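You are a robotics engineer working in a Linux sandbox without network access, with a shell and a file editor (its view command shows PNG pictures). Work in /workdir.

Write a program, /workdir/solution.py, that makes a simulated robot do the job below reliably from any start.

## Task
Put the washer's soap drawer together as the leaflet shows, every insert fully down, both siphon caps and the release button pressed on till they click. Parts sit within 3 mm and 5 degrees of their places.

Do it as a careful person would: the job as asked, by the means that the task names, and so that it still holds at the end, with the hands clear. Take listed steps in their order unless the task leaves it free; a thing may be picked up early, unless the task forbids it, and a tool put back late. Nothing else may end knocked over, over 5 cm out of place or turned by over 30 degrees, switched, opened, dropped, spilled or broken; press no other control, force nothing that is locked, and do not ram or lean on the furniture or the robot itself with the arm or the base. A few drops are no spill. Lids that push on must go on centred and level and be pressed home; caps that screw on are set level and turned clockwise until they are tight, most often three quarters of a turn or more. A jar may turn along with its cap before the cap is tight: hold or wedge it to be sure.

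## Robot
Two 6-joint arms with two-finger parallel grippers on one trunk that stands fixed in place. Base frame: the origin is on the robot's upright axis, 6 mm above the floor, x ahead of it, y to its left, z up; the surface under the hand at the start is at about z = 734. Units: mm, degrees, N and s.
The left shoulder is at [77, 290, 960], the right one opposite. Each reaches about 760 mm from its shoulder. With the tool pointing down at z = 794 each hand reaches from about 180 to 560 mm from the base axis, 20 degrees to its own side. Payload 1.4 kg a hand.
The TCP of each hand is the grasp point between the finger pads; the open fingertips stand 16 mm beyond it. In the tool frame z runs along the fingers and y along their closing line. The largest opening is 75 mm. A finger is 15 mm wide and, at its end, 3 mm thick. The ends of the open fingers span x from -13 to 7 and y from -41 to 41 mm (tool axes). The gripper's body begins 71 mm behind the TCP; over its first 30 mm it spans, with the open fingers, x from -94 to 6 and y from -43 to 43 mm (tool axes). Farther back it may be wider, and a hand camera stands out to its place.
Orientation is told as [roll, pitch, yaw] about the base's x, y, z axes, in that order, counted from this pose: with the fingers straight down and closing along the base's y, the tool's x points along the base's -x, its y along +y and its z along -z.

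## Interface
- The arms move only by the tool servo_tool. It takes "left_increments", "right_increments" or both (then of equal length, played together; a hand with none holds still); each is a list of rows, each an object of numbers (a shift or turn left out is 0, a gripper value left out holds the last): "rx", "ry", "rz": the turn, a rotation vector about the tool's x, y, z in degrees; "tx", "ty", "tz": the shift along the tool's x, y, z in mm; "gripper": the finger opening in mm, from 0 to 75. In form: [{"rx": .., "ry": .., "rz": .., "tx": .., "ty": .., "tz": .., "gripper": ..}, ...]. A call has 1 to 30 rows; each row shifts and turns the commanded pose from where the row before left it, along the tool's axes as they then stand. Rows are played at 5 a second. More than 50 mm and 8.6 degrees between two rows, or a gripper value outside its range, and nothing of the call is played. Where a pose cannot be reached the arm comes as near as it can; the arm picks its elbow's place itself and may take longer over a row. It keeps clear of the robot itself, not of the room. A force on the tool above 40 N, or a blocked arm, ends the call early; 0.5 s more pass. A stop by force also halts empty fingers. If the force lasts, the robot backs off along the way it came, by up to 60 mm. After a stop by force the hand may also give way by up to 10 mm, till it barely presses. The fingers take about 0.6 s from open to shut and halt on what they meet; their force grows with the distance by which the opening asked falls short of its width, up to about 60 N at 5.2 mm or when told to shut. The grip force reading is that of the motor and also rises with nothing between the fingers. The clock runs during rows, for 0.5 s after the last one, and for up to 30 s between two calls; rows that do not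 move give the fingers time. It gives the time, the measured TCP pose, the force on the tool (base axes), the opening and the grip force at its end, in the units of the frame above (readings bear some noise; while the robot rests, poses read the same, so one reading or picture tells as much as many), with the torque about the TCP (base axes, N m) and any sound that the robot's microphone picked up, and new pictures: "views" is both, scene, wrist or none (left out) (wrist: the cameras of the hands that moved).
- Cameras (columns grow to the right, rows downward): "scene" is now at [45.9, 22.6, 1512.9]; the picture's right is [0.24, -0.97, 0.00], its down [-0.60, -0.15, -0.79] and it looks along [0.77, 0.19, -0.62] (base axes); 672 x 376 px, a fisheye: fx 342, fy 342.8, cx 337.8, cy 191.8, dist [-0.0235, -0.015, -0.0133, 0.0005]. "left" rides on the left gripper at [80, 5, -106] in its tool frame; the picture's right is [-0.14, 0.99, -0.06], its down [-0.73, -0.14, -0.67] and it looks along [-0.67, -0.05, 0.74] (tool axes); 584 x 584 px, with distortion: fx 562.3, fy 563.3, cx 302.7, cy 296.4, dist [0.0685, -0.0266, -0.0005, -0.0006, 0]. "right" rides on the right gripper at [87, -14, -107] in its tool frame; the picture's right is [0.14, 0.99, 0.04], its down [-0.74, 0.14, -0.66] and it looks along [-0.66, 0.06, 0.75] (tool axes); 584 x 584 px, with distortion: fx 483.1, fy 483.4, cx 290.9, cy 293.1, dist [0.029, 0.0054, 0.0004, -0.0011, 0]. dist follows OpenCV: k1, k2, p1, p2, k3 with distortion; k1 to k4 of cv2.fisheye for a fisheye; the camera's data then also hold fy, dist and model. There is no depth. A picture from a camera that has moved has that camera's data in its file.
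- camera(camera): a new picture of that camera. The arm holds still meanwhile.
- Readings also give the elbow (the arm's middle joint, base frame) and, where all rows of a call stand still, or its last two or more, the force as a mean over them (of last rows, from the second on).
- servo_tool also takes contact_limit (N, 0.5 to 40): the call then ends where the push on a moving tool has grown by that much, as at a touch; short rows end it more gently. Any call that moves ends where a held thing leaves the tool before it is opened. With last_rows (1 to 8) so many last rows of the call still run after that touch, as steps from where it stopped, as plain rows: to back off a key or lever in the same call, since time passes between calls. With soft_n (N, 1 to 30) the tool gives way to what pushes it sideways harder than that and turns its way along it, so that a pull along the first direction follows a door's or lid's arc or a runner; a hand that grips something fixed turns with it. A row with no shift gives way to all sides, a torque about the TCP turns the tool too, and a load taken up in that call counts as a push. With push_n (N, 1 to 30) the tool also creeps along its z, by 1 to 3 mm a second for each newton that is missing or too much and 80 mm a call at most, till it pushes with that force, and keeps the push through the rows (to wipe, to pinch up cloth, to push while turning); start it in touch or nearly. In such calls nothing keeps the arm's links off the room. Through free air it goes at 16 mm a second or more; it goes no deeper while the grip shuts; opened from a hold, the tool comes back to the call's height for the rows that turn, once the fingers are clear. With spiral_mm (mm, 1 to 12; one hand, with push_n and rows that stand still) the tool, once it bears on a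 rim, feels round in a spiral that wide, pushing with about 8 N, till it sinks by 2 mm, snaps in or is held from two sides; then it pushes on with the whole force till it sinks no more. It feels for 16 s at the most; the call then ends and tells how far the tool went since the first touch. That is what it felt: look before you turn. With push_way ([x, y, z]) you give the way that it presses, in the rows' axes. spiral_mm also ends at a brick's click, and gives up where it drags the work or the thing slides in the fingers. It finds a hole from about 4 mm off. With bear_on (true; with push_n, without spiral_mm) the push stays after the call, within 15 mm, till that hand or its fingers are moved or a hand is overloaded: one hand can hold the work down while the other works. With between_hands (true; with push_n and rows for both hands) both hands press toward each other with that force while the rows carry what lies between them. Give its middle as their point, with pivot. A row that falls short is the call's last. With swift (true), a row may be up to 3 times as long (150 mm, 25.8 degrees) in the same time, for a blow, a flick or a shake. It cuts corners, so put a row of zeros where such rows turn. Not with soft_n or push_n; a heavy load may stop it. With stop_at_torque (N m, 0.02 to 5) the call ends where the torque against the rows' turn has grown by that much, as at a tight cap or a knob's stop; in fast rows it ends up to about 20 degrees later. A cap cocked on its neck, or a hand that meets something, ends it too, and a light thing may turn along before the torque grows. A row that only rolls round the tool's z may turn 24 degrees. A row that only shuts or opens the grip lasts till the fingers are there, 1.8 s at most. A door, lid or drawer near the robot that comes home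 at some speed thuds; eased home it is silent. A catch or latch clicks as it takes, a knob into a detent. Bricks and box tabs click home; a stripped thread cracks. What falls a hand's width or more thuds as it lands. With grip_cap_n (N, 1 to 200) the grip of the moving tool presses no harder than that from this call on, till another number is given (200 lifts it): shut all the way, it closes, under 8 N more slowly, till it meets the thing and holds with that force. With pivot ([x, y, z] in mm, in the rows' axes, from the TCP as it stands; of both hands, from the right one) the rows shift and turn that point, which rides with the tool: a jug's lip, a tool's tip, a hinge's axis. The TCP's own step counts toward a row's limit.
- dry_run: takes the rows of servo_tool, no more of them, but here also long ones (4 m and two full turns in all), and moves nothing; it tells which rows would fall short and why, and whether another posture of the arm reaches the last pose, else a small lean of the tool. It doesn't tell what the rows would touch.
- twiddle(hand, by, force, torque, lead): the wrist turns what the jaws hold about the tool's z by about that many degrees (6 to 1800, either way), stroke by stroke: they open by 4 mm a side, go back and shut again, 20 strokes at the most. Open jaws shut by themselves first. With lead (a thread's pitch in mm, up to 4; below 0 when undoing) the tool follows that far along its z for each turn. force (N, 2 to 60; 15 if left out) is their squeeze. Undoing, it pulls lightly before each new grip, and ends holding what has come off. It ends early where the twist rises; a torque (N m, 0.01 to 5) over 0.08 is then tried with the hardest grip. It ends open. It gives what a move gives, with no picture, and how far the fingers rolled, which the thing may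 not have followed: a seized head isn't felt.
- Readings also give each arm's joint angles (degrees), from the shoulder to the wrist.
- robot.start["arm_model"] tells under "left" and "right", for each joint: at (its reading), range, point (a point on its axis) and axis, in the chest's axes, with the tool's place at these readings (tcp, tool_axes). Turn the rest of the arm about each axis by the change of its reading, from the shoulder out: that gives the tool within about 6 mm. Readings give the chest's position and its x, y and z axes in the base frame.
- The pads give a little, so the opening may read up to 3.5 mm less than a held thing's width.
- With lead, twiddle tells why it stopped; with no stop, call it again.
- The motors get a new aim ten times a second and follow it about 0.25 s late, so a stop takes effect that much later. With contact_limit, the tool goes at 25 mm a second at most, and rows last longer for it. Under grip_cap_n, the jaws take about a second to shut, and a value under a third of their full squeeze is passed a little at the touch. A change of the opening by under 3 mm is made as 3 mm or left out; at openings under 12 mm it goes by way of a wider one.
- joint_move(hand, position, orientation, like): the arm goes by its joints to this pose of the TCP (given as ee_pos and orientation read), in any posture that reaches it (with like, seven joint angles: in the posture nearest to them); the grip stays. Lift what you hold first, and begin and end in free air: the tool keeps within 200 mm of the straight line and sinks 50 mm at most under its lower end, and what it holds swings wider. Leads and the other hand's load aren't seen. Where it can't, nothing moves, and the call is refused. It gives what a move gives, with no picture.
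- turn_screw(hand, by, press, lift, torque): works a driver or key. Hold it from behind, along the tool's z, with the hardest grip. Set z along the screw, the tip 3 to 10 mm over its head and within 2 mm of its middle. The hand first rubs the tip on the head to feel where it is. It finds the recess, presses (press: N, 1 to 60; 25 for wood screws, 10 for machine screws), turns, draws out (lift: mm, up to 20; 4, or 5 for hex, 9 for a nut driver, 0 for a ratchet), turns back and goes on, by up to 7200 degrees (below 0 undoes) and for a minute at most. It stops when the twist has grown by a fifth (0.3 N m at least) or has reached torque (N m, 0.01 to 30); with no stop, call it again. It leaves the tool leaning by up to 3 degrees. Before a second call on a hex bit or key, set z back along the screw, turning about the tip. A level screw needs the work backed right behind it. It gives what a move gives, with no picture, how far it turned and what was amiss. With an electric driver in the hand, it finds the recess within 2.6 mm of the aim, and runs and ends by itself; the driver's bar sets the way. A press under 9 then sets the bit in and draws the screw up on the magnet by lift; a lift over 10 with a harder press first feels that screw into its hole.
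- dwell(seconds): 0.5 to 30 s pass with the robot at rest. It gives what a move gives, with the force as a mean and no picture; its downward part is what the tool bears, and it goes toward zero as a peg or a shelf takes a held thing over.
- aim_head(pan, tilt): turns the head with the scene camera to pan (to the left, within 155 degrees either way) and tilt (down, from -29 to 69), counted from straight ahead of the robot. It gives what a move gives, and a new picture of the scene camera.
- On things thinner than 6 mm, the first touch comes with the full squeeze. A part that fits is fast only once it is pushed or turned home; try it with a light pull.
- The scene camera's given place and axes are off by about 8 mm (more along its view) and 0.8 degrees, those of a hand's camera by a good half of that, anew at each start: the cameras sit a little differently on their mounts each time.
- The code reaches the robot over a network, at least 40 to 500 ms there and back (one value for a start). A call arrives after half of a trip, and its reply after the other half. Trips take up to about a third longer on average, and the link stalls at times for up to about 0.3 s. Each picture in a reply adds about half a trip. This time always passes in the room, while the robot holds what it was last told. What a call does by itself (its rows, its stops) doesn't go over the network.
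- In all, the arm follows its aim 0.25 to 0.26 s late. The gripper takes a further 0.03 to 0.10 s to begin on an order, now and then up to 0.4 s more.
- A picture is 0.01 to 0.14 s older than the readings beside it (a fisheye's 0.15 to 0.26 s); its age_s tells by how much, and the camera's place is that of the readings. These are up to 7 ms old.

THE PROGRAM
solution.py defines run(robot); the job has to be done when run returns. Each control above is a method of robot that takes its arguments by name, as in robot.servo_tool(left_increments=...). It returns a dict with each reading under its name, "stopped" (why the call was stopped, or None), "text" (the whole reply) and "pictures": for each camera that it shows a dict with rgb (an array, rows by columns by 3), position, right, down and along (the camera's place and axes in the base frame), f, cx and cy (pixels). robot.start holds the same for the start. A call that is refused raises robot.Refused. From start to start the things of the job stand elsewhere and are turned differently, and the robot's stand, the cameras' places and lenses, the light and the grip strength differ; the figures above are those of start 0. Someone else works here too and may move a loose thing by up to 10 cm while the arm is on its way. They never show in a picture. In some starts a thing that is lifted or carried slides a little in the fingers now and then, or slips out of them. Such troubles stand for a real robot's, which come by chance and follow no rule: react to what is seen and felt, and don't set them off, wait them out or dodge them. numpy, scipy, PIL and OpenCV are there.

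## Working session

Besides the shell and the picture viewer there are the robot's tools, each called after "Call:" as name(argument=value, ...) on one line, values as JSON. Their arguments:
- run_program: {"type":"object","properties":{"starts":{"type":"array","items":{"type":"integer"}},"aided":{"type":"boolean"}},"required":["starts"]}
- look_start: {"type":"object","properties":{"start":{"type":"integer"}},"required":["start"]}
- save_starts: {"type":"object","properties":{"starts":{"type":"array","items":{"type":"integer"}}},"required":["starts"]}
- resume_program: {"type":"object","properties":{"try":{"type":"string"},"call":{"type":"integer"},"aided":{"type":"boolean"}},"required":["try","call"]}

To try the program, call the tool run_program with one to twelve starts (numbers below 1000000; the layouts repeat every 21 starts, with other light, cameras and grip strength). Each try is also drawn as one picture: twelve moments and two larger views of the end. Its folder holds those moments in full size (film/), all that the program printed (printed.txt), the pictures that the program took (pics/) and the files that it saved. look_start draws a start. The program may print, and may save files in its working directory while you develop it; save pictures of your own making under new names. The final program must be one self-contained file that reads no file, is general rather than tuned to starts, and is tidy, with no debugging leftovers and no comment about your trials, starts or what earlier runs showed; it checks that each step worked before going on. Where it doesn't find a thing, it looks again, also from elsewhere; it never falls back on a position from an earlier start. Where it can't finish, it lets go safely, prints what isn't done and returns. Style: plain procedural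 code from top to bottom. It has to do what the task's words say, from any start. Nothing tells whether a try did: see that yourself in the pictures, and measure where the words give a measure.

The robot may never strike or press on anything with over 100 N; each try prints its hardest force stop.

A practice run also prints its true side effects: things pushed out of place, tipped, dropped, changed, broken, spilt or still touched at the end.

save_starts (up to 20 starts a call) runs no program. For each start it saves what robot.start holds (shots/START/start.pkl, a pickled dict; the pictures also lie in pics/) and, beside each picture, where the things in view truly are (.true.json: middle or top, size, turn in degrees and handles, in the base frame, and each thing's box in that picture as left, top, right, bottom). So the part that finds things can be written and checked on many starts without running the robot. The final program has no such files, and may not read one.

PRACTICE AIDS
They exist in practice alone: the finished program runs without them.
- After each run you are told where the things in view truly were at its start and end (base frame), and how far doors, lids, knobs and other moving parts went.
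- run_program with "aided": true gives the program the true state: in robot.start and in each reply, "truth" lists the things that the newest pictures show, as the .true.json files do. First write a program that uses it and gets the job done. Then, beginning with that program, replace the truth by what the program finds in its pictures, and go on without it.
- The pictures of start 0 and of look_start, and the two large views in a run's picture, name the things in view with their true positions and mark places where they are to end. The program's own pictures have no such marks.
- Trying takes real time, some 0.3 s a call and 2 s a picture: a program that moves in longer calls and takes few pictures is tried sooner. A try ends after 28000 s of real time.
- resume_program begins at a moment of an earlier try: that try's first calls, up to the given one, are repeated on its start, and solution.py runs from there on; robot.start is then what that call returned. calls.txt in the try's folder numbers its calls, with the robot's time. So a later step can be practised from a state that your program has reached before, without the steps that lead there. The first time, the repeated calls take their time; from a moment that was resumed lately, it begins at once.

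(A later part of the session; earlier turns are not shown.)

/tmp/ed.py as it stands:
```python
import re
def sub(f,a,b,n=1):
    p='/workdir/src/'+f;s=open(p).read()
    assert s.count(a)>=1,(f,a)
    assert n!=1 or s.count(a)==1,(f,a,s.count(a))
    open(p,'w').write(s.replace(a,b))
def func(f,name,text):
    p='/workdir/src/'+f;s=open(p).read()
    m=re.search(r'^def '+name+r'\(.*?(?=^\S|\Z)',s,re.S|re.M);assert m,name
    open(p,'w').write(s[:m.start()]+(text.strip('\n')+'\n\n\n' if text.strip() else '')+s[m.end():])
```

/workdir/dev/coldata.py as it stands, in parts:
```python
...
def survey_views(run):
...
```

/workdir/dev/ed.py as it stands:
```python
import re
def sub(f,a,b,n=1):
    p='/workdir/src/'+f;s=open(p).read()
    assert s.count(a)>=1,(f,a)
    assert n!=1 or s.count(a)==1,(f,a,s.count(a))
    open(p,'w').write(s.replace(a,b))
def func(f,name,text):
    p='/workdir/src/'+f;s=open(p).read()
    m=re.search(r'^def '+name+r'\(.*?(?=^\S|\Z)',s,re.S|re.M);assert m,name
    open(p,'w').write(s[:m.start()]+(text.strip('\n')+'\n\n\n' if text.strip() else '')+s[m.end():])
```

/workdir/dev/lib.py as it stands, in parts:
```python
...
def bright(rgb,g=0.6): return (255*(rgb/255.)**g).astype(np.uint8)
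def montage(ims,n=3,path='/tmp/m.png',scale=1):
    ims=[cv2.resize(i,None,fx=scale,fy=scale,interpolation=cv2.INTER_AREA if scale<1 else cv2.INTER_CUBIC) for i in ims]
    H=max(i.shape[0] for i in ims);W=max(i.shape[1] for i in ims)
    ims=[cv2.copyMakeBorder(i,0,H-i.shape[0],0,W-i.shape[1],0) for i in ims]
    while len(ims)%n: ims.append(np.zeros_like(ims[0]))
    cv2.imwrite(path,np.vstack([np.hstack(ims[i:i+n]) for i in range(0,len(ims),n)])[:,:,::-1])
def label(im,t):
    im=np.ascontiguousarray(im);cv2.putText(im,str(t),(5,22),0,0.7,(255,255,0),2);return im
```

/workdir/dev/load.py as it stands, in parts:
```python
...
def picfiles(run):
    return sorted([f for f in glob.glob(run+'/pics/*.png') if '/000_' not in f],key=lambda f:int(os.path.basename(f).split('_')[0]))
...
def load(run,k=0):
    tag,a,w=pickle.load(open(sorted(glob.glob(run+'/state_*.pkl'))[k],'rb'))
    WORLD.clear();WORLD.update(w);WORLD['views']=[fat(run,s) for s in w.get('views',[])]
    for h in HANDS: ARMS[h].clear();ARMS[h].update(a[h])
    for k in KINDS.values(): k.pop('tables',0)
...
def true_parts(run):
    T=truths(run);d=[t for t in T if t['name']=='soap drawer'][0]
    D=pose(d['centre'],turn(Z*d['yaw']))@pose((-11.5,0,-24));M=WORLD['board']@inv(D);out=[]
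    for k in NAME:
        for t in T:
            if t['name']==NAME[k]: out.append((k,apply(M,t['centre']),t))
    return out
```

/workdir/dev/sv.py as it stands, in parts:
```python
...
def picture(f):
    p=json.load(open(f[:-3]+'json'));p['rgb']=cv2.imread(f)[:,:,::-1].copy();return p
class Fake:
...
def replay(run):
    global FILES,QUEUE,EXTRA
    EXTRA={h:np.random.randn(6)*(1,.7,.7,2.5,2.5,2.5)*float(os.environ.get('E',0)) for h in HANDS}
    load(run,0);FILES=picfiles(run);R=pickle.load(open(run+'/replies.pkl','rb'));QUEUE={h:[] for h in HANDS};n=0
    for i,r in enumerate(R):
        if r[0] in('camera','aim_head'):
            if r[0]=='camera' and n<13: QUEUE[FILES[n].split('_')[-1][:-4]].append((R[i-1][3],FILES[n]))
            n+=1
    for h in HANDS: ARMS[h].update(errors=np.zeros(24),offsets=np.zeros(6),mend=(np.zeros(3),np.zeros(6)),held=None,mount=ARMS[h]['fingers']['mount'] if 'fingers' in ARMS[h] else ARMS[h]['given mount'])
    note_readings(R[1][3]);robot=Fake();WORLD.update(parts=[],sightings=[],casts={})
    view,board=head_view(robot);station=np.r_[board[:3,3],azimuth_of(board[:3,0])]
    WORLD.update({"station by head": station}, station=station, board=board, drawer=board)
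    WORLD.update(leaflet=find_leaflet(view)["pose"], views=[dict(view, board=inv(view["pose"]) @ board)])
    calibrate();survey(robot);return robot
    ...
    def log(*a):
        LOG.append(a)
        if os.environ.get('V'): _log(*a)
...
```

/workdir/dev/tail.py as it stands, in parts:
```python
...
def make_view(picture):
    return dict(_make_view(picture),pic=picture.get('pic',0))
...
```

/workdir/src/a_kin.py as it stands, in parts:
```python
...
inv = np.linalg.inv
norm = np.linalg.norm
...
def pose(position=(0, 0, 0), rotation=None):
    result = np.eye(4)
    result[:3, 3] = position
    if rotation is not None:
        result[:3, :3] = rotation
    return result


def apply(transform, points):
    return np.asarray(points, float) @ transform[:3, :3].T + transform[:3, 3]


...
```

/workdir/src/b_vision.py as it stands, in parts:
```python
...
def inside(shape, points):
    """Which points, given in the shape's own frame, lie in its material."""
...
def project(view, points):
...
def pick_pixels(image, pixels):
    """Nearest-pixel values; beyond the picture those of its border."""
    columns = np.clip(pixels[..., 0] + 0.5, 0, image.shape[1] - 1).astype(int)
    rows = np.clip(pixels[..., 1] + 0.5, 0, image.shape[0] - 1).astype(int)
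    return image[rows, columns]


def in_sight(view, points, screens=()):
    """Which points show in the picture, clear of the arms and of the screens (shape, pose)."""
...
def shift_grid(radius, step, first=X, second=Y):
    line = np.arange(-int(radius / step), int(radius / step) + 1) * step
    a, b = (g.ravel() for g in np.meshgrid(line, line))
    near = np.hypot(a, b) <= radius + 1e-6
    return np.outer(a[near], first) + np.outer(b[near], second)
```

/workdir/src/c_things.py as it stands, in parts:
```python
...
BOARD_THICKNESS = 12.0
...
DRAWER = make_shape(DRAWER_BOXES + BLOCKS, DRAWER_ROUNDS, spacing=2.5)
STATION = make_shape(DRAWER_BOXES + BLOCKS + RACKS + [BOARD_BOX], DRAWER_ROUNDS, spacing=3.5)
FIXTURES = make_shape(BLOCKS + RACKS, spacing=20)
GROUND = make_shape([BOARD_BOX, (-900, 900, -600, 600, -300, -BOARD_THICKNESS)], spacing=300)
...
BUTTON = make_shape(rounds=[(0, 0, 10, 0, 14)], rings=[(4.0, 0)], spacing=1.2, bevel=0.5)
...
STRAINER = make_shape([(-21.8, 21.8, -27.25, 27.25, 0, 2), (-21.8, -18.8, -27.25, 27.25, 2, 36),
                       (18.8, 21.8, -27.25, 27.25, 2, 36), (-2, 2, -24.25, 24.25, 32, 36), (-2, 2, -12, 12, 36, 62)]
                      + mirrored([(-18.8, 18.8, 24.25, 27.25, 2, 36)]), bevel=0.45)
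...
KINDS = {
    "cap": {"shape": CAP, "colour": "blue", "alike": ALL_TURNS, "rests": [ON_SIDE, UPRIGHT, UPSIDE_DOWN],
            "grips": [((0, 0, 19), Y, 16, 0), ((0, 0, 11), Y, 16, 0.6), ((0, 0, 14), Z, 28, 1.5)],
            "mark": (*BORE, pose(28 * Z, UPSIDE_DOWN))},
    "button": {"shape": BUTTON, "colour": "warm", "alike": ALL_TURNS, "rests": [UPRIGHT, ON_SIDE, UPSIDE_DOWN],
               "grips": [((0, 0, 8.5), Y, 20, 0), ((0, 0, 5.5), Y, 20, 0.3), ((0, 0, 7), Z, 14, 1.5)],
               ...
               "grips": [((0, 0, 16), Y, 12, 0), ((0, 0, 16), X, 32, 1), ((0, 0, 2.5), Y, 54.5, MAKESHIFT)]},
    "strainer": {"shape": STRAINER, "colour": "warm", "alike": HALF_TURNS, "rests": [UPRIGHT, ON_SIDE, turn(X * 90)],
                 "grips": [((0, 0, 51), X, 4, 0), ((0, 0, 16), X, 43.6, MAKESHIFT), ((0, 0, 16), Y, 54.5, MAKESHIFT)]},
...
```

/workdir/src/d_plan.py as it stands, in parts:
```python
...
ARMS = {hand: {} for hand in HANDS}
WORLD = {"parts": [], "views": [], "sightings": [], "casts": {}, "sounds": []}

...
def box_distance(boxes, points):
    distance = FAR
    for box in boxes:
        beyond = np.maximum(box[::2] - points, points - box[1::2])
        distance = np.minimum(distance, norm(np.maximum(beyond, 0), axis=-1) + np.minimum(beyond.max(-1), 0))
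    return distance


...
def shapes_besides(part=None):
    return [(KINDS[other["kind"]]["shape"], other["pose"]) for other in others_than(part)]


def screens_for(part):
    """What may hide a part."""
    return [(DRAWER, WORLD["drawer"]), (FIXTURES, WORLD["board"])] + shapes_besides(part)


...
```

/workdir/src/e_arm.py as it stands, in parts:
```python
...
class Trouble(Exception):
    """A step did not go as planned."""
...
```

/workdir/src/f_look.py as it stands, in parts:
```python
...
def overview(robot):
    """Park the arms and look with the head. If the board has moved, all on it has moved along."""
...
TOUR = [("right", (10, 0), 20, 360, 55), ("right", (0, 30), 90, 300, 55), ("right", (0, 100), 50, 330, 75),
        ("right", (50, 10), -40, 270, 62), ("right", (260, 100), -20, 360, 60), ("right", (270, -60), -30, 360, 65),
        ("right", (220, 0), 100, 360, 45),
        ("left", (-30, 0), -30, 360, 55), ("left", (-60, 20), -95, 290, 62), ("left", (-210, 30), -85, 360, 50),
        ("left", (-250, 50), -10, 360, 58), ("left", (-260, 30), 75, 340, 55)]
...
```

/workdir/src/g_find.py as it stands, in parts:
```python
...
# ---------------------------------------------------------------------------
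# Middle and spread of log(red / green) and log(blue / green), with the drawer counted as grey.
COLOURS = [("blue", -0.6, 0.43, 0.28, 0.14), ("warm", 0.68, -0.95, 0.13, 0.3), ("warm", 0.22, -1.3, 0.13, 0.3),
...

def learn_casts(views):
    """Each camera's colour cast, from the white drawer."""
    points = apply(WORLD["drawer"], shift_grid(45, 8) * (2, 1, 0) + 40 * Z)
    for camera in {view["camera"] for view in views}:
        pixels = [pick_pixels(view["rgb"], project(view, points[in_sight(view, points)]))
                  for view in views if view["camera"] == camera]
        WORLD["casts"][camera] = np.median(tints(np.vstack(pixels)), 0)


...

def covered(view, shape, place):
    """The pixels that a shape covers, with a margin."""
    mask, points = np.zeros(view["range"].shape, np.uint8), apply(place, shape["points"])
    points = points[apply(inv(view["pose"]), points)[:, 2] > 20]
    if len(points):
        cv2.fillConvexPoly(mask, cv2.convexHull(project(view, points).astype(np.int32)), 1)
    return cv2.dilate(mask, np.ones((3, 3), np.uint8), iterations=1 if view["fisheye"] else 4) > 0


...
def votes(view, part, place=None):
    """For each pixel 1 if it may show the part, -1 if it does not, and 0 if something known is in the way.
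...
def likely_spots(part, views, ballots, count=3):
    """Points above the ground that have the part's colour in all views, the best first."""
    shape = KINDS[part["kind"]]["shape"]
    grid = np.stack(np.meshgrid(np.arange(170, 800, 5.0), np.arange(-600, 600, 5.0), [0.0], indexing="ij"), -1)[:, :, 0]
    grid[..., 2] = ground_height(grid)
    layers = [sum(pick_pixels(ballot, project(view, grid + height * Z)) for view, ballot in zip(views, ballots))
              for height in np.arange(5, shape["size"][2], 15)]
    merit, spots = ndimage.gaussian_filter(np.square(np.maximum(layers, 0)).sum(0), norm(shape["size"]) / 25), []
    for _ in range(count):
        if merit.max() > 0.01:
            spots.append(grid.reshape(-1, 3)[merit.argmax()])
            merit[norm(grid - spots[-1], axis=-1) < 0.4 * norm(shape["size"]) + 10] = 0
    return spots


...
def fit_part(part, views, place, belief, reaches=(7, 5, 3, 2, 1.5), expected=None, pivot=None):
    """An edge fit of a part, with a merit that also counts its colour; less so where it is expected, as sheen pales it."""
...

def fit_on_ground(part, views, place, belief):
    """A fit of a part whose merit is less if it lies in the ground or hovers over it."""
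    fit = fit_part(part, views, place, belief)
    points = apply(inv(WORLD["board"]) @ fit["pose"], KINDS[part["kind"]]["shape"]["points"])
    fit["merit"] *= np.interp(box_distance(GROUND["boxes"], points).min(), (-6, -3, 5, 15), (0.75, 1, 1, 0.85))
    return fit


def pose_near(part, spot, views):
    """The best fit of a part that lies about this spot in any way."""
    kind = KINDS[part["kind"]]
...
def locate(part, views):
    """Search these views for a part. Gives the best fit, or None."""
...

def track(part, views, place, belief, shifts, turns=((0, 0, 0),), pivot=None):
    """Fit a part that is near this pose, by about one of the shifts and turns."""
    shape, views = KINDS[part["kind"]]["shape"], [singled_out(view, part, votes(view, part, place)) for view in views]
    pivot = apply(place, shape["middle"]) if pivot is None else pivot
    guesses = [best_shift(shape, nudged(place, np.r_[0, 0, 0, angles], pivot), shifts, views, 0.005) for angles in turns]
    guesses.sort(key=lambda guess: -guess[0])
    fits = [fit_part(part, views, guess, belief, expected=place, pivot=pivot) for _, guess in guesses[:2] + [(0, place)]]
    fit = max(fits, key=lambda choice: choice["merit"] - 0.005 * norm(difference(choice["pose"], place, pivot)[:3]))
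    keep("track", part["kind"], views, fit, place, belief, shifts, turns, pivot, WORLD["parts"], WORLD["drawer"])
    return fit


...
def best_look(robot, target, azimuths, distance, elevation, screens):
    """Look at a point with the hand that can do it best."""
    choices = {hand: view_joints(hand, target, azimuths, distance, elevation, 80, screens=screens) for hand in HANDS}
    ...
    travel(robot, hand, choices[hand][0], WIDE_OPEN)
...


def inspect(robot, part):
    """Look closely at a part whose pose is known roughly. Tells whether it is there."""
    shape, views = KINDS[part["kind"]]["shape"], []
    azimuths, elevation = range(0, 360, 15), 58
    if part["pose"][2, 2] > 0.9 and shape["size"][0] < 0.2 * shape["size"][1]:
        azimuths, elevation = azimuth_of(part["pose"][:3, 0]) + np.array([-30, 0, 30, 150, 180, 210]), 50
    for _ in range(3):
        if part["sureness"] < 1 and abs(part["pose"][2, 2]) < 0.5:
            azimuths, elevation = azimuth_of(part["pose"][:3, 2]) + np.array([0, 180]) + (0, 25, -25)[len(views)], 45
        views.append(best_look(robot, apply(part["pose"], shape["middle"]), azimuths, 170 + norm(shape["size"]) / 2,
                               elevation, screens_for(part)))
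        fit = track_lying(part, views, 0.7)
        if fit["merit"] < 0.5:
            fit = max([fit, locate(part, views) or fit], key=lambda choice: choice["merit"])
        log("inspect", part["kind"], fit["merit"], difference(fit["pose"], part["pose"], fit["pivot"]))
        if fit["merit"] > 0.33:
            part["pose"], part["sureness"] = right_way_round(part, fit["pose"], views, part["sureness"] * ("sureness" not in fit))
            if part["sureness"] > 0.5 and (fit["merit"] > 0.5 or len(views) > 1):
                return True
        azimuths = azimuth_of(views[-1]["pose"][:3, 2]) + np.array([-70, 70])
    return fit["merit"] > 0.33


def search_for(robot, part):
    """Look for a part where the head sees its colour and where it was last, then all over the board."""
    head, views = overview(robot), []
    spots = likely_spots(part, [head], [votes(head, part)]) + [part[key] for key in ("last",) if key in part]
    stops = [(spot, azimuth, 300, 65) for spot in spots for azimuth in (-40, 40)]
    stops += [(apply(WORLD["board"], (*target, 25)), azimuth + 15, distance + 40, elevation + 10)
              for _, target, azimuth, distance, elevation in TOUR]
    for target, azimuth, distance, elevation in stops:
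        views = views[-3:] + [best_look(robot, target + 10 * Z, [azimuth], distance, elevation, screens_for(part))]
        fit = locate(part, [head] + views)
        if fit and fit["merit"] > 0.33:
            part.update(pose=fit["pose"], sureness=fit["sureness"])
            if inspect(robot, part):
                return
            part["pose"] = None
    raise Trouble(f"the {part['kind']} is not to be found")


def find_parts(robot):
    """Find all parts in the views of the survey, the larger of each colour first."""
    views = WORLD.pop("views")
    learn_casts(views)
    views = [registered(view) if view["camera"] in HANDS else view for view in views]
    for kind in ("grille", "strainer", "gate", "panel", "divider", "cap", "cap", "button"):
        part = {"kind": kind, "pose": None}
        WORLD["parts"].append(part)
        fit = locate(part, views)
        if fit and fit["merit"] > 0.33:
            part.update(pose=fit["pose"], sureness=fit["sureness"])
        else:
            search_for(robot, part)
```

View /tmp/m.png

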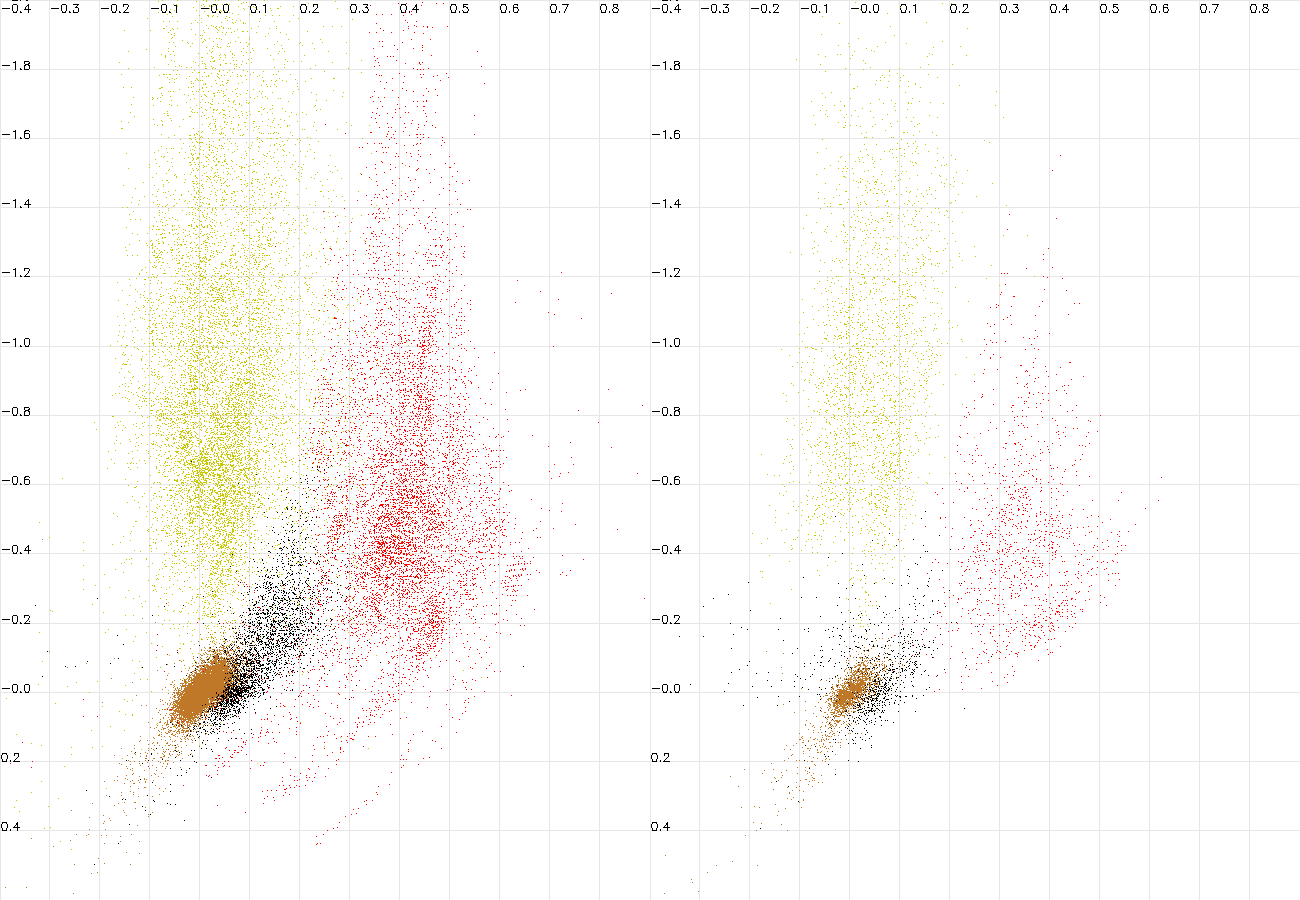

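```bash
cd /workdir && cp -r src /tmp/src_bak8 && cat > /tmp/e.py <<'E'
exec(open('/workdir/dev/ed.py').read())
s=open('/workdir/src/g_find.py').read()
i=s.index('# Middle and spread of log');j=s.index('def covered(')
new='''# A tint is log(red / green) and log(blue / green). Each camera learns those of three surfaces at these points.
SURFACES = {"drawer": shift_grid(45, 8) * (2, 1, 0) + 40 * Z, "board": shift_grid(110, 10) * (3, 1, 0) + (0, 40, 1),
            "table": shift_grid(450, 20) * (1, 0.5, 0) + (0, -40, 1 - BOARD_THICKNESS)}
# Each colour with the surface that it is told against, its tint from there, and its spread.
COLOURS = [("blue", "drawer", (-0.6, 0.43), (0.28, 0.14)), ("green", "drawer", (-0.48, -0.68), (0.2, 0.15)),
           ("orange", "board", (0.42, -0.5), (0.12, 0.35)), ("yellow", "board", (0.02, -0.8), (0.11, 0.33)),
           ("grey", "drawer", (0.03, -0.04), (0.07, 0.08)), ("ground", "table", (0.03, 0), (0.07, 0.09)),
           ("ground", "board", (0.03, 0), (0.09, 0.11)), ("ground", "board", (0.15, -0.22), (0.06, 0.16))]


def tints(rgb):
    levels = np.log(rgb + np.float32(3))
    return levels[..., ::2] - levels[..., 1:2]


def learn_tints(views):
    screens = [(STATION, WORLD["board"])]
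    for surface, points in SURFACES.items():
        points = apply(WORLD["board"], points)
        for camera in {view["camera"] for view in views}:
            pixels = [pick_pixels(view["rgb"], project(view, points[in_sight(view, points, screens)]))
                      for view in views if view["camera"] == camera]
            WORLD["tints"][camera, surface] = np.median(tints(np.vstack(pixels)), 0)


def has_colour(view, colour):
    if "colours" not in view:
        seen, misfits = tints(view["rgb"]), []
        for _, surface, tint, spread in COLOURS:
            off = (seen - np.float32(WORLD["tints"][view["camera"], surface] + tint)) / np.float32(spread)
            misfits.append(off[..., 0] ** 2 + off[..., 1] ** 2 + 2 * float(np.log(spread).sum()))
        view["colours"] = np.argmin(misfits, 0).astype(np.uint8)
    return np.array([entry[0] == colour for entry in COLOURS])[view["colours"]]


'''
open('/workdir/src/g_find.py','w').write(s[:i]+new+s[j:])
sub('g_find.py','learn_casts(views)','learn_tints(views)')
sub('d_plan.py','"casts": {}','"tints": {}')
sub('c_things.py','"shape": BUTTON, "colour": "warm"','"shape": BUTTON, "colour": "orange"')
sub('c_things.py','"shape": STRAINER, "colour": "warm"','"shape": STRAINER, "colour": "yellow"')
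func('g_find.py','fit_on_ground','''
def fit_on_ground(part, views, place, belief):
    """A fit of a part whose merit is less if it lies in the ground or in a rack, or hovers."""
    fit, shape = fit_part(part, views, place, belief), KINDS[part["kind"]]["shape"]
    on_board = inv(WORLD["board"]) @ fit["pose"]
    gap = box_distance(GROUND["boxes"], apply(on_board, shape["points"])).min()
    buried = inside(FIXTURES, apply(on_board, shape["filling"])).mean()
    fit["merit"] *= np.interp(gap, (-6, -3, 5, 15), (0.75, 1, 1, 0.85)) * np.interp(buried, (0.15, 0.4), (1, 0.5))
    return fit
''')
E
python /tmp/e.py; sed -i 's/casts={}/tints={}/' dev/sv.py
cat > dev/col2.py <<'E'
import sys;A=sys.argv[1:];sys.argv=['x','y']
exec(open('/workdir/dev/coldata.py').read())
seen=set();rows=[]
for run in A:
    s=int(run.split('start')[1])
    if s in seen or not os.path.exists(run+'/replies.pkl') or not os.path.exists(run+'/state_0029.pkl'): continue
    seen.add(s);views=survey_views(run);WORLD['tints']={};learn_tints(views);D={}
    if s==1024:
        c=[c for k,c,t in true_parts(run) if k=='button'][0];WORLD['parts'][-1]['pose']=pose(c-7*Z)
    n=min(sum(in_sight(v,apply(WORLD['board'],SURFACES['table']),[(STATION,WORLD['board'])]).sum() for v in views if v['camera']==c) for c in ('scene','left','right'))
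    for v in views:
        if v['camera']=='scene': continue
        def add(name,col,pts,screens): D.setdefault(name,[]).extend(pick_pixels(has_colour(v,col),project(v,pts[in_sight(v,pts,screens)])))
        for p in WORLD['parts']:
            S=KINDS[p['kind']]['shape'];add(p['kind'],KINDS[p['kind']]['colour'],apply(p['pose'],S['middle']+(S['filling']-S['middle'])*0.7),screens_for(p))
        add('board','ground',apply(WORLD['board'],shift_grid(110,10)*(3,1,0)+(0,40,0)),screens_for(None))
        for col in('orange','yellow'): add('rack'+col[0],col,apply(WORLD['board'],np.array([np.linspace(b[::2]+3,b[1::2]-3,6) for b in FIXTURES['boxes']]).reshape(-1,3)),[(DRAWER,WORLD['drawer'])]+shapes_besides())
        g=shift_grid(450,30)*(1,.6,0);g=g[(np.abs(g[:,0])>370)|(g[:,1]<-100)]-12*Z
        add('table','ground',apply(WORLD['board'],g),screens_for(None))
    rows.append([s,n]+[np.mean(D[k]) for k in sorted(D)])
R=np.array(rows);print(len(R),'min table pts',R[:,1].min())
for i,k in enumerate(sorted(D)):
    c=R[:,i+2];o=np.argsort(-c if k.startswith('rack') else c)[:4];print(k,'median %.2f'%np.median(c),[(int(R[j,0]),round(float(c[j]),2)) for j in o])
E
time python dev/col2.py runs/03* runs/02[5-8]*
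```

```text
30 min table pts 279.0
board median 0.99 [(1019, 0.98), (250, 0.98), (231, 0.98), (272, 0.98)]
button median 0.99 [(1010, 0.54), (269, 0.59), (267, 0.69), (248, 0.76)]
cap median 1.00 [(1026, 0.95), (1024, 0.97), (226, 0.98), (269, 0.98)]
divider median 0.98 [(1020, 0.5), (1021, 0.72), (269, 0.75), (239, 0.83)]
gate median 0.99 [(229, 0.85), (260, 0.89), (1029, 0.91), (1021, 0.95)]
grille median 0.99 [(1029, 0.95), (277, 0.96), (235, 0.97), (1026, 0.97)]
panel median 0.99 [(251, 0.75), (272, 0.96), (1014, 0.96), (293, 0.96)]
racko median 0.02 [(1024, 0.25), (260, 0.11), (1018, 0.05), (293, 0.05)]
racky median 0.00 [(1024, 0.04), (1018, 0.03), (1029, 0.03), (1021, 0.02)]
strainer median 0.92 [(1024, 0.43), (1020, 0.68), (1021, 0.7), (1018, 0.74)]
table median 1.00 [(1026, 0.97), (230, 0.98), (272, 0.99), (228, 0.99)]
real	0m37.046s
user	0m36.642s
sys	0m0.468s
```

```bash
cd /workdir && grep -h " inspect " runs/02[5-8]*/log.txt runs/030*/log.txt | python -c "
import sys,numpy as np
D={}
for l in sys.stdin:
    w=l.split();i=w.index('inspect');D.setdefault(w[i+1],[]).append(float(w[i+2]))
for k,v in D.items(): print(k,len(v),np.percentile(v,[0,3,10,25,50,90]).round(2))
"; cat src/h_handle.py
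```

```text
button 59 [0.26 0.27 0.32 0.37 0.65 0.8 ]
panel 40 [0.53 0.53 0.57 0.6  0.63 0.72]
cap 210 [0.45 0.53 0.61 0.67 0.72 0.79]
divider 26 [0.58 0.61 0.64 0.67 0.72 0.76]
grille 27 [0.66 0.68 0.7  0.72 0.76 0.79]
gate 25 [0.59 0.64 0.66 0.68 0.72 0.76]
strainer 25 [0.61 0.61 0.61 0.64 0.68 0.74]
# ---------------------------------------------------------------------------
# Taking parts and setting them down
# ---------------------------------------------------------------------------
def lose(part):
    """Note that a part's pose is no longer known."""
    for hand, arm in ARMS.items():
        if arm["held"] is part:
            part["pose"], arm["held"] = tool_now(hand) @ part["in_hand"], None
    part["last"] = np.r_[part["pose"][:2, 3], WORLD["board"][2, 3]]
    part["pose"] = None
    return Trouble(f"the {part['kind']} is not where it should be")


def check_hold(hand):
    part = ARMS[hand]["held"]
    if ARMS[hand]["gap"] < max(part["width"] / 2 - 1, 0.6):
        raise lose(part)


def lift(robot, hand, height):
    """Lift the held part straight up, unless it holds fast."""
    relax(robot, hand)
    rise(robot, hand, 20, 6)
    log("lift", ARMS[hand]["force"])
    if ARMS[hand]["force"][2] < -8:
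        kind = ARMS[hand]["held"]["kind"]
        let_go(robot, hand, 10)
        raise Trouble(f"the {kind} does not come free")
    if height > 25:
        rise(robot, hand, height - 20, 8)
    check_hold(hand)


def jog_level(robot, hand, goal, tolerance=3.0):
    """Jog the fingers to the height that they have in the goal pose, as far as they are free to go. Gives their miss."""
    for jogs_left in range(3, -1, -1):
        miss = apply(tool_now(hand) - goal, PINCH)
        if -2.5 < miss[2] < tolerance or not jogs_left or not jog(robot, hand, np.sign(miss[2])):
            break
    return miss


def descend(robot, hand, goal, tolerance):
    """Lower the open fingers round a part, anew if one comes down on top of it. Tells whether they got there."""
    tips = placed_balls(goal, hand_balls(hand, ARMS[hand]["gap"]))
    floor, aim = max((ground_height(tips[:, :3]) - tips @ (0, 0, 1, -1)).max(), 0), goal
    for _ in range(3):
        settle(robot, hand, goal, tolerance=tolerance)
        go_straight(robot, hand, aim, 8)
        miss = jog_level(robot, hand, goal)
        log("  descend", miss, floor)
        if miss[2] < floor + 5.5:
            settle(robot, hand, goal, tolerance=1.3, tries=4)
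            return True
        rise(robot, hand, 20)
        aim = shifted(aim, miss * (-0.7, -0.7, 0))
    return False


def grasp(robot, part, move, goal):
    """Shut the fingers, which stand near the goal pose, on a part. Tells whether they hold it."""
    hand = move["hand"]
    grip, width, _ = (column[move["grip"]] for column in grip_table(hand, part["kind"]))
    relax(robot, hand, min(width + 16, move["opening"]))
    if part["pose"] is not None:
        jog_level(robot, hand, straddling(goal, ARMS[hand]["gap"] - width), 3.7)
    # The lower of two fingers leaves the ground as they shut, so the hand follows it down.
    for spare in (9, 3) if abs(goal[2, 1]) > 0.2 and part["pose"] is not None else ():
        if (tool_now(hand) - goal)[2, 3] > 1.5:
            jog(robot, hand, 1)
        play(robot, hand, [ARMS[hand]["aim"]] * 2, min(width + spare, move["opening"]))
        log("  sloping", ARMS[hand]["gap"], difference(tool_now(hand), goal, apply(goal, PINCH)), ARMS[hand]["force"])
    play(robot, hand, [ARMS[hand]["aim"]] * 3, 0)
    log("gripped", ARMS[hand]["gap"], difference(tool_now(hand), goal, apply(goal, PINCH)))
    if not max(width - 4.5, 0.6) < ARMS[hand]["gap"] < width + 2:
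        relax(robot, hand, move["opening"])
        return False
    slip = apply(inv(tool_now(hand)) @ goal, PINCH) - PINCH
    part.update(pose=None, in_hand=shifted(inv(grip), slip * (1, 0, 1)), width=width, grip=move["grip"])
    ARMS[hand]["held"] = part
    return True


def take(robot, part, move):
    """Come over a part, see where it is from there unless it is hidden, grip it and lift it."""
    hand = move["hand"]
    part.setdefault("bad grips", []).append((hand, move["grip"]))
    goal = move["start"] @ grip_table(hand, part["kind"])[0][move["grip"]]
    come_over(robot, hand, within_reach(hand, goal), 30, move["opening"])
    view = registered(hand_view(robot, hand))
    if in_sight(view, apply(part["pose"], KINDS[part["kind"]]["shape"]["filling"]), screens_for(part)).mean() > 0.45:
        fit = track_lying(part, [view], 0.1)
        log("take", part["kind"], fit["merit"], fit["count"], difference(fit["pose"], part["pose"], fit["pivot"]))
        if fit["merit"] < 0.3:
            raise lose(part)
        goal = nudged(goal, difference(fit["pose"], part["pose"], apply(goal, PINCH)) * (1, 1, 1, 0, 0, 1), apply(goal, PINCH))
    goal, spare = within_reach(hand, goal), move["opening"] - grip_table(hand, part["kind"])[1][move["grip"]]
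    if norm((straddling(goal, spare) - tool_now(hand))[:2, 3]) > 5:
        go_straight(robot, hand, shifted(straddling(goal, spare), 30 * Z))
    if not (descend(robot, hand, straddling(goal, spare), spare / 9) and grasp(robot, part, move, goal)):
        rise(robot, hand, 50)
        raise Trouble(f"the fingers missed the {part['kind']}")
    lift(robot, hand, 50)
    part["bad grips"].pop()


def hand_over(robot, part, move):
    """Hold a part out in the air, and take it with the other hand."""
    taker, giver = move["hand"], other_hand(move["hand"])
    grip, width = grip_table(taker, part["kind"])[0][move["grip"]], part["width"]
    travel(robot, giver, joints_for(giver, move["start"] @ inv(part["in_hand"])))
    travel(robot, taker, joints_for(taker, move["start"] @ grip @ STAND_OFF), move["opening"], False)
    for _ in range(3):
        check_hold(giver)
        see_in_hand(giver, [hand_view(robot, giver)], 7)
        place, view = tool_now(giver) @ part["in_hand"], hand_view(robot, taker)
        fit = track(part, [view], place, trust([1] * 6), shift_grid(10, 1, *view["pose"][:3, :2].T))
        log("offered", fit["merit"], fit["count"], difference(fit["pose"], place, fit["pivot"]))
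        if fit["merit"] > 0.4:
            mend(view, place, fit["pose"])
        go_straight(robot, taker, place @ grip @ pose(-30 * Z))
        go_straight(robot, taker, place @ grip, 7)
        settle(robot, taker, place @ grip, tolerance=1.5, axes=tool_now(taker)[:3, :3], tries=4)
        settle(robot, giver, tool_now(taker) @ inv(part["in_hand"] @ grip), apply(part["in_hand"] @ grip, PINCH), 1.5,
               axes=tool_now(giver)[:3, :3], tries=4)
        if grasp(robot, part, move, tool_now(giver) @ part["in_hand"] @ grip):
            ARMS[giver]["held"] = None
            relax(robot, giver, width + 20)
            go_straight(robot, giver, tool_now(giver) @ STAND_OFF)
            travel(robot, giver, parked(giver))
            return
        go_straight(robot, taker, place @ grip @ STAND_OFF)
    raise Trouble(f"the {part['kind']} could not be passed to the other hand")


def see_in_hand(hand, views, radius):
    """Find how the held part has slid and turned between the fingers' pads. Tells whether it is to be seen there."""
    part, tool = ARMS[hand]["held"], tool_now(hand)
    x, y, z = tool[:3, :3].T
    planned = inv(grip_table(hand, part["kind"])[0][part["grip"]])
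    expected = tool @ nudged(planned, difference(part["in_hand"], planned, PINCH) * (1, 0, 1, 0, 1, 0), PINCH)
    fits = []
    for reach, step in ((radius, 1.0), (16, 1.5)):
        # The button is too squat for a small tilt to show.
        tilt = 0.1 if part["kind"] == "button" else reach / 3
        fits.append(track(part, views, expected, trust([reach / 3, 0.1, reach / 3, 0.1, tilt, 0.05], tool[:3, :3]),
                          shift_grid(reach, step, x, z), np.outer(np.arange(-(reach // 2), reach // 2 + 1) * 2.5 * step, y),
                          apply(tool, PINCH)))
        log("in hand", len(views), fits[-1]["merit"], fits[-1]["count"], difference(inv(tool) @ fits[-1]["pose"], planned, PINCH))
        if fits[-1]["merit"] > 0.48:
            break
    fit = fits[-1] if fits[-1]["merit"] > fits[0]["merit"] + 0.04 else fits[0]
    if fit["merit"] > 0.3:
        part["in_hand"] = inv(tool) @ fit["pose"]
    return fit["merit"] > 0.3


def let_go(robot, hand, spare):
    part = ARMS[hand]["held"]
    relax(robot, hand)
    part["pose"], ARMS[hand]["held"] = tool_now(hand) @ part["in_hand"], None
    play(robot, hand, [ARMS[hand]["aim"]] * 2, part["width"] + 3)
    relax(robot, hand, part["width"] + spare)
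    rise(robot, hand, 50, 7)


def set_down(robot, hand, target):
    """Stand or lay the held part on the ground, in about the target pose."""
    part = ARMS[hand]["held"]
    kind = KINDS[part["kind"]]
    come_over(robot, hand, target @ inv(part["in_hand"]), 25)
    check_hold(hand)
    see_in_hand(hand, [registered(hand_view(robot, hand))], 5)
    goal = target @ inv(part["in_hand"])
    go_straight(robot, hand, goal, 5)
    for _ in range(4):
        if not jog(robot, hand, 1):
            break
    log("down", difference(tool_now(hand), goal, apply(goal, PINCH)), ARMS[hand]["force"])
    let_go(robot, hand, 20)
    rotation = levelled(part["kind"], part["pose"])[:3, :3]
    up = rotation[:, np.abs(rotation[2]).argmax()]
    level = turn_onto(up * np.sign(up[2]), Z) @ rotation
    part["pose"] = resting(kind["shape"], apply(part["pose"], kind["shape"]["middle"]), level)


def put_aside(robot, hand):
    """Set the held part down wherever that is easiest."""
    part = ARMS[hand]["held"]
    check_hold(hand)
    places = np.vstack(stops_for(part, KINDS[part["kind"]]["rests"]))
    costs = grip_costs(hand, part["kind"], places, obstacles_besides(), 30, 20, 1)[:, part["grip"]] + 5 * (places[:, 2, 2] < 0.9)
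    if not np.isfinite(costs.min()):
        raise Trouble(f"there is no place to set the {part['kind']} down")
    set_down(robot, hand, places[costs.argmin()])
```

```bash
cd /workdir && cat > dev/colopt.py <<'E'
import pickle,numpy as np
out=pickle.load(open('/tmp/col.pkl','rb'));P=[];G=[];K=[];S=[]
ks=['button','strainer','board','rack']
for s,D in out.items():
    for ki,k in enumerate(ks):
        y=np.vstack([D[k][D[k][:,3]==c][:,:2]-np.median(D['board'][D['board'][:,3]==c],0)[:2] for c in (1,2)])
        if k=='board': y=y[(y[:,1]<0.15)][::8]
        if len(y)<20: continue
        P.append(y);G.append(np.full(len(y),len(K)));K.append(ki);S.append(s)
P=np.vstack(P).astype(np.float32);G=np.concatenate(G);K=np.array(K);S=np.array(S);N=np.bincount(G)
def ev(x,show=False):
    x=x.reshape(4,4);c=np.argmin([(((P-r[:2])/r[2:])**2).sum(1)+2*np.log(r[2:]).sum() for r in x],0).clip(0,2)
    e=np.bincount(G,c!=K.clip(0,2)[G])/N
    if show:
        for ki,k in enumerate(ks): o=np.argsort(-e[K==ki])[:5];print(k,'%.3f'%np.median(e[K==ki]),list(zip(S[K==ki][o].tolist(),e[K==ki][o].round(2).tolist())))
    return (e**2*np.array([1,1,30,.7])[K]).sum()
x=np.array([.42,-.5,.12,.35, .02,-.8,.11,.33, .03,0,.09,.11, .15,-.22,.06,.16]);b=ev(x,1);print(b)
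rng=np.random.default_rng(0);free=np.ones(16);free[8:12]=0
for i in range(1500):
    y=(x+rng.normal(size=16)*np.tile([.01,.04,.01,.02],4)*(rng.random(16)<.3)*free).round(2)
    if y.reshape(4,4)[:,2:].min()<.04: continue
    v=ev(y)
    if v<b:x,b=y,v
print(x.reshape(4,4),ev(x,1))
E
time python dev/colopt.py
```

```text
button 0.018 [(1010, 0.47), (269, 0.42), (267, 0.31), (10, 0.31), (248, 0.24)]
strainer 0.064 [(12, 0.57), (1024, 0.55), (19, 0.51), (1020, 0.3), (1021, 0.28)]
board 0.000 [(1017, 0.01), (229, 0.01), (250, 0.01), (9, 0.01), (1009, 0.01)]
rack 0.022 [(1024, 0.28), (8, 0.13), (260, 0.11), (7, 0.1), (224, 0.09)]
2.9223422815162485
button 0.018 [(269, 0.38), (1010, 0.34), (10, 0.31), (267, 0.29), (248, 0.24)]
strainer 0.040 [(12, 0.38), (1024, 0.23), (1020, 0.23), (1021, 0.2), (19, 0.16)]
board 0.000 [(1017, 0.02), (19, 0.02), (250, 0.01), (229, 0.01), (269, 0.01)]
rack 0.031 [(1024, 0.36), (8, 0.21), (1021, 0.16), (1017, 0.14), (260, 0.13)]
[[ 0.43 -0.38  0.09  0.28]
 [-0.01 -0.61  0.1   0.28]
 [ 0.03  0.    0.09  0.11]
 [ 0.15 -0.1   0.04  0.17]] 1.7989298478085316
real	0m6.037s
user	0m5.385s
sys	0m0.753s
```

```bash
cd /workdir && cat > /tmp/e.py <<'E'
exec(open('/workdir/dev/ed.py').read())
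sub('g_find.py','(0.42, -0.5), (0.12, 0.35)','(0.43, -0.42), (0.1, 0.3)')
sub('g_find.py','(0.02, -0.8), (0.11, 0.33)','(0, -0.63), (0.1, 0.29)')
sub('g_find.py','(0.15, -0.22), (0.06, 0.16)','(0.16, -0.17), (0.05, 0.17)')
sub('g_find.py','''    for _ in range(count):
        if merit.max() > 0.01:''','''    for _, place in part.get("doubtful", ()):
        merit[norm((grid - apply(place, shape["middle"]))[..., :2], axis=-1) < 0.4 * norm(shape["size"]) + 10] = 0
    for _ in range(count):
        if merit.max() > 0.01:''')
sub('g_find.py','''    shape, views = KINDS[part["kind"]]["shape"], []
    azimuths''','''    shape, views, enough = KINDS[part["kind"]]["shape"], [], FAINT if part.get("faint") else CLEAR
    azimuths''')
sub('g_find.py','''        if fit["merit"] > 0.33:
            part["pose"], part["sureness"] = right''','''        part["merit"] = fit["merit"]
        if fit["merit"] > FAINT:
            part["pose"], part["sureness"] = right''')
sub('g_find.py','''(fit["merit"] > 0.5 or len(views) > 1):''','''fit["merit"] > (enough if len(views) > 1 else 0.5):''')
sub('g_find.py','''    return fit["merit"] > 0.33
''','''    return fit["merit"] > enough
''')
func('g_find.py','search_for','''
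def search_for(robot, part):
    """Look for a part where the head sees its colour and where it was last, then all over the board.
    If nothing is clearly the part, what is most like it will do."""
    part.update(doubtful=[], faint=False)
    head, views = overview(robot), []
    spots = likely_spots(part, [head], [votes(head, part)]) + [part[key] for key in ("last",) if key in part]
    stops = [(spot, azimuth, 300, 65) for spot in spots for azimuth in (-40, 40)]
    stops += [(apply(WORLD["board"], (*target, 25)), azimuth + 15, distance + 40, elevation + 10)
              for _, target, azimuth, distance, elevation in TOUR]
    for target, azimuth, distance, elevation in stops:
        views = views[-3:] + [best_look(robot, target + 10 * Z, [azimuth], distance, elevation, screens_for(part))]
        if is_located(part, [head] + views):
            if inspect(robot, part):
                part["doubtful"] = []
                return
            part["doubtful"].append((part["merit"], part["pose"]))
            part["pose"] = None
    merit, place = max(part.pop("doubtful"), key=lambda choice: choice[0], default=(0, None))
    if merit < FAINT:
        raise Trouble(f"the {part['kind']} is not to be found")
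    part.update(pose=place, sureness=0, faint=True)
''')
sub('g_find.py','''        fit = locate(part, views)
        if fit and fit["merit"] > 0.33:
            part.update(pose=fit["pose"], sureness=fit["sureness"])
        else:
            search_for(robot, part)''','''        if not is_located(part, views):
            search_for(robot, part)''')
sub('g_find.py','''def track(part, views''','''def is_located(part, views):
    """Whether these views show a part; if so, its pose is noted."""
    fit = locate(part, views)
    if fit and fit["merit"] > FAINT:
        part.update(pose=fit["pose"], sureness=fit["sureness"])
    return part["pose"] is not None


def track(part, views''')
sub('g_find.py','''(0.05, 0.17))]
''','''(0.05, 0.17))]
# The merits of a fit that may show a part, and of one that clearly does.
FAINT, CLEAR = 0.33, 0.44
''')
E
python /tmp/e.py; cat >> dev/sv.py <<'E'
        if os.environ.get('F'):
            T=true_parts(run);print('      err',[(p['kind'][:3],round(min(norm((apply(p['pose'],KINDS[p['kind']]['shape']['middle'])-c)[:2]) for k,c,t in T if k==p['kind']))) for p in WORLD['parts'] if p['pose'] is not None and min(norm((apply(p['pose'],KINDS[p['kind']]['shape']['middle'])-c)[:2]) for k,c,t in T if k==p['kind'])>4],flush=True)
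E
(F=1 python dev/sv.py runs/030_start10{24,10,20,21,18,17} > /tmp/a.txt 2>&1 &  F=1 python dev/sv.py runs/028_start2{69,67,60} runs/027_start248 $(ls -d runs/*_start12 | tail -1) $(ls -d runs/*_start19 | tail -1) > /tmp/b.txt 2>&1; wait); grep -v "^0" /tmp/a.txt /tmp/b.txt -h
```

```text
      gri 0.77 str 0.50 gat 0.68 pan 0.59 div 0.71 cap 0.62 cap 0.66 but 0.72
      err [('gat', 5)]
      gri 0.75 str 0.68 gat 0.75 pan 0.50 div 0.68 cap 0.77 cap 0.76 but 0.45
      err []
      gri 0.75 str 0.68 gat 0.72 pan 0.64 div 0.56 cap 0.73 cap 0.73 but 0.55
      err []
      gri 0.75 str 0.51 gat 0.70 pan 0.68 div 0.36 div 0.35 div 0.11 cap 0.72 cap 0.74 but 0.77
      err [('div', 238)]
      gri 0.82 str 0.67 gat 0.73 pan 0.69 div 0.69 cap 0.80 cap 0.73 but 0.80
      err []
      gri 0.80 str 0.73 gat 0.67 pan 0.64 div 0.69 cap 0.75 cap 0.73 but 0.49
      err [('pan', 7)]
      gri 0.77 str 0.68 gat 0.64 pan 0.64 div 0.63 cap 0.69 cap 0.71 but 0.35 but 0.02 but 0.03
      err []
      gri 0.69 str 0.66 gat 0.69 pan 0.60 div 0.69 cap 0.71 cap 0.59 but 0.45
      err []
      gri 0.77 str 0.70 gat 0.70 pan 0.71 div 0.70 cap 0.61 cap 0.74 but 0.67
      err []
      gri 0.75 str 0.53 gat 0.66 pan 0.69 div 0.70 cap 0.73 cap 0.73 but 0.16 but 0.50
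      err [('cap', 4)]
      gri 0.73 str 0.46 gat 0.72 pan 0.63 div 0.65 cap 0.72 cap 0.72 but 0.73
      err []
      gri 0.79 str 0.70 gat 0.60 pan 0.72 div 0.70 cap 0.74 cap 0.74 but 0.77
      err []
```

```bash
cd /workdir && grep -n "divider" runs/030_start1021/log.txt | head; grep "button" runs/028_start269/log.txt | head -8;  grep "button" runs/030_start1010/log.txt | head -8; cat > dev/col.py <<'E'
import sys;A=sys.argv[1:];sys.argv=['x','y']
exec(open('/workdir/dev/coldata.py').read())
run=A[0];views=survey_views(run);WORLD['tints']={};learn_tints(views);ims=[]
PAL={'blue':(0,0,255),'orange':(255,80,0),'yellow':(255,255,0),'green':(0,255,0),'grey':(200,200,200),'ground':(60,40,20)}
for n in A[1:]:
    f=picfiles(run)[int(n)-1];p=picture(f)
    v=dict(make_view(p),camera=f.split('_')[-1][:-4]);has_colour(v,'blue')
    m=np.array([PAL[c[0]] for c in COLOURS],np.uint8)[v['colours']]
    ims+=[label(cv2.resize(bright(p['rgb']),(380,380))[::-1,::-1].copy(),n),cv2.resize(m,(380,380))[::-1,::-1].copy()]
montage(ims,4)
E
python dev/col.py runs/030_start1021 2 3 4 5 6 7
```

```text
31:29/13    spot divider [ 780.  -135.   738.2] [ 8 10  6] 0.37 0.37
32:29/13    spot divider [ 735.  -140.   738.2] [ 8 10  9] 0.35 0.35
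33:29/13    spot divider [450.  150.  750.2] [ 5  4 12] 0.7 0.75
150:182/38 checkpoint divider
152:184/39 inspect divider 0.75 [ 0.4  0.  -0.2 -0.   0.  -0.3]
154:184/39 PLAN divider divider left True False 29.0 [-40, -40] [455.  148.2 750.9] [516.8 -70.  753.9]
156:186/40 take divider 0.76 176 [-0.1 -1.  -0.  -0.1  0.   0.8]
183:222/46 RESULT divider 0.61 [-0.1  0.   0.2 -0.2 -0.1 -0.1] []
29/13    spot button [ 510.  -445.   733.5] [11  2  3] 0.38 0.58
29/13    spot button [530.  150.  745.5] [5 4 7] 0.09 0.2
29/13    spot button [ 565.  -185.   745.5] [10 11 12] 0.12 0.46
401/91 checkpoint release button
403/92 inspect button 0.76 [-3.  -1.6 -0.2 -0.  -0.   0. ]
403/92 PLAN release button button right True False 46.0 [0, 0] [ 502.1 -441.3  732.6] [ 515.6 -199.6  782. ]
405/93 take button 0.7 96 [-1.2 -1.1  0.1 -0.  -0.  -0.1]
436/99 RESULT release button 0.67 [-0.  -0.1 -0.9  0.1 -0.1 -0. ] ['snap']
29/13    spot button [ 405.  -310.   740.5] [12 11  0] 0.7 0.74
377/87 checkpoint release button
379/88 inspect button 0.8 [-2.3 -0.6 -0.3 -0.  -0.   0. ]
379/88 PLAN release button button right True False 46.0 [0, 0] [ 399.4 -311.3  740.1] [ 493.7 -170.9  789. ]
381/89 take button 0.78 96 [ 0.2  0.3  0.   0.  -0.   0. ]
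419/97 RESULT release button 0.52 [ 0.2  0.  -1.2  0.   0.1 -0. ] ['snap']
```

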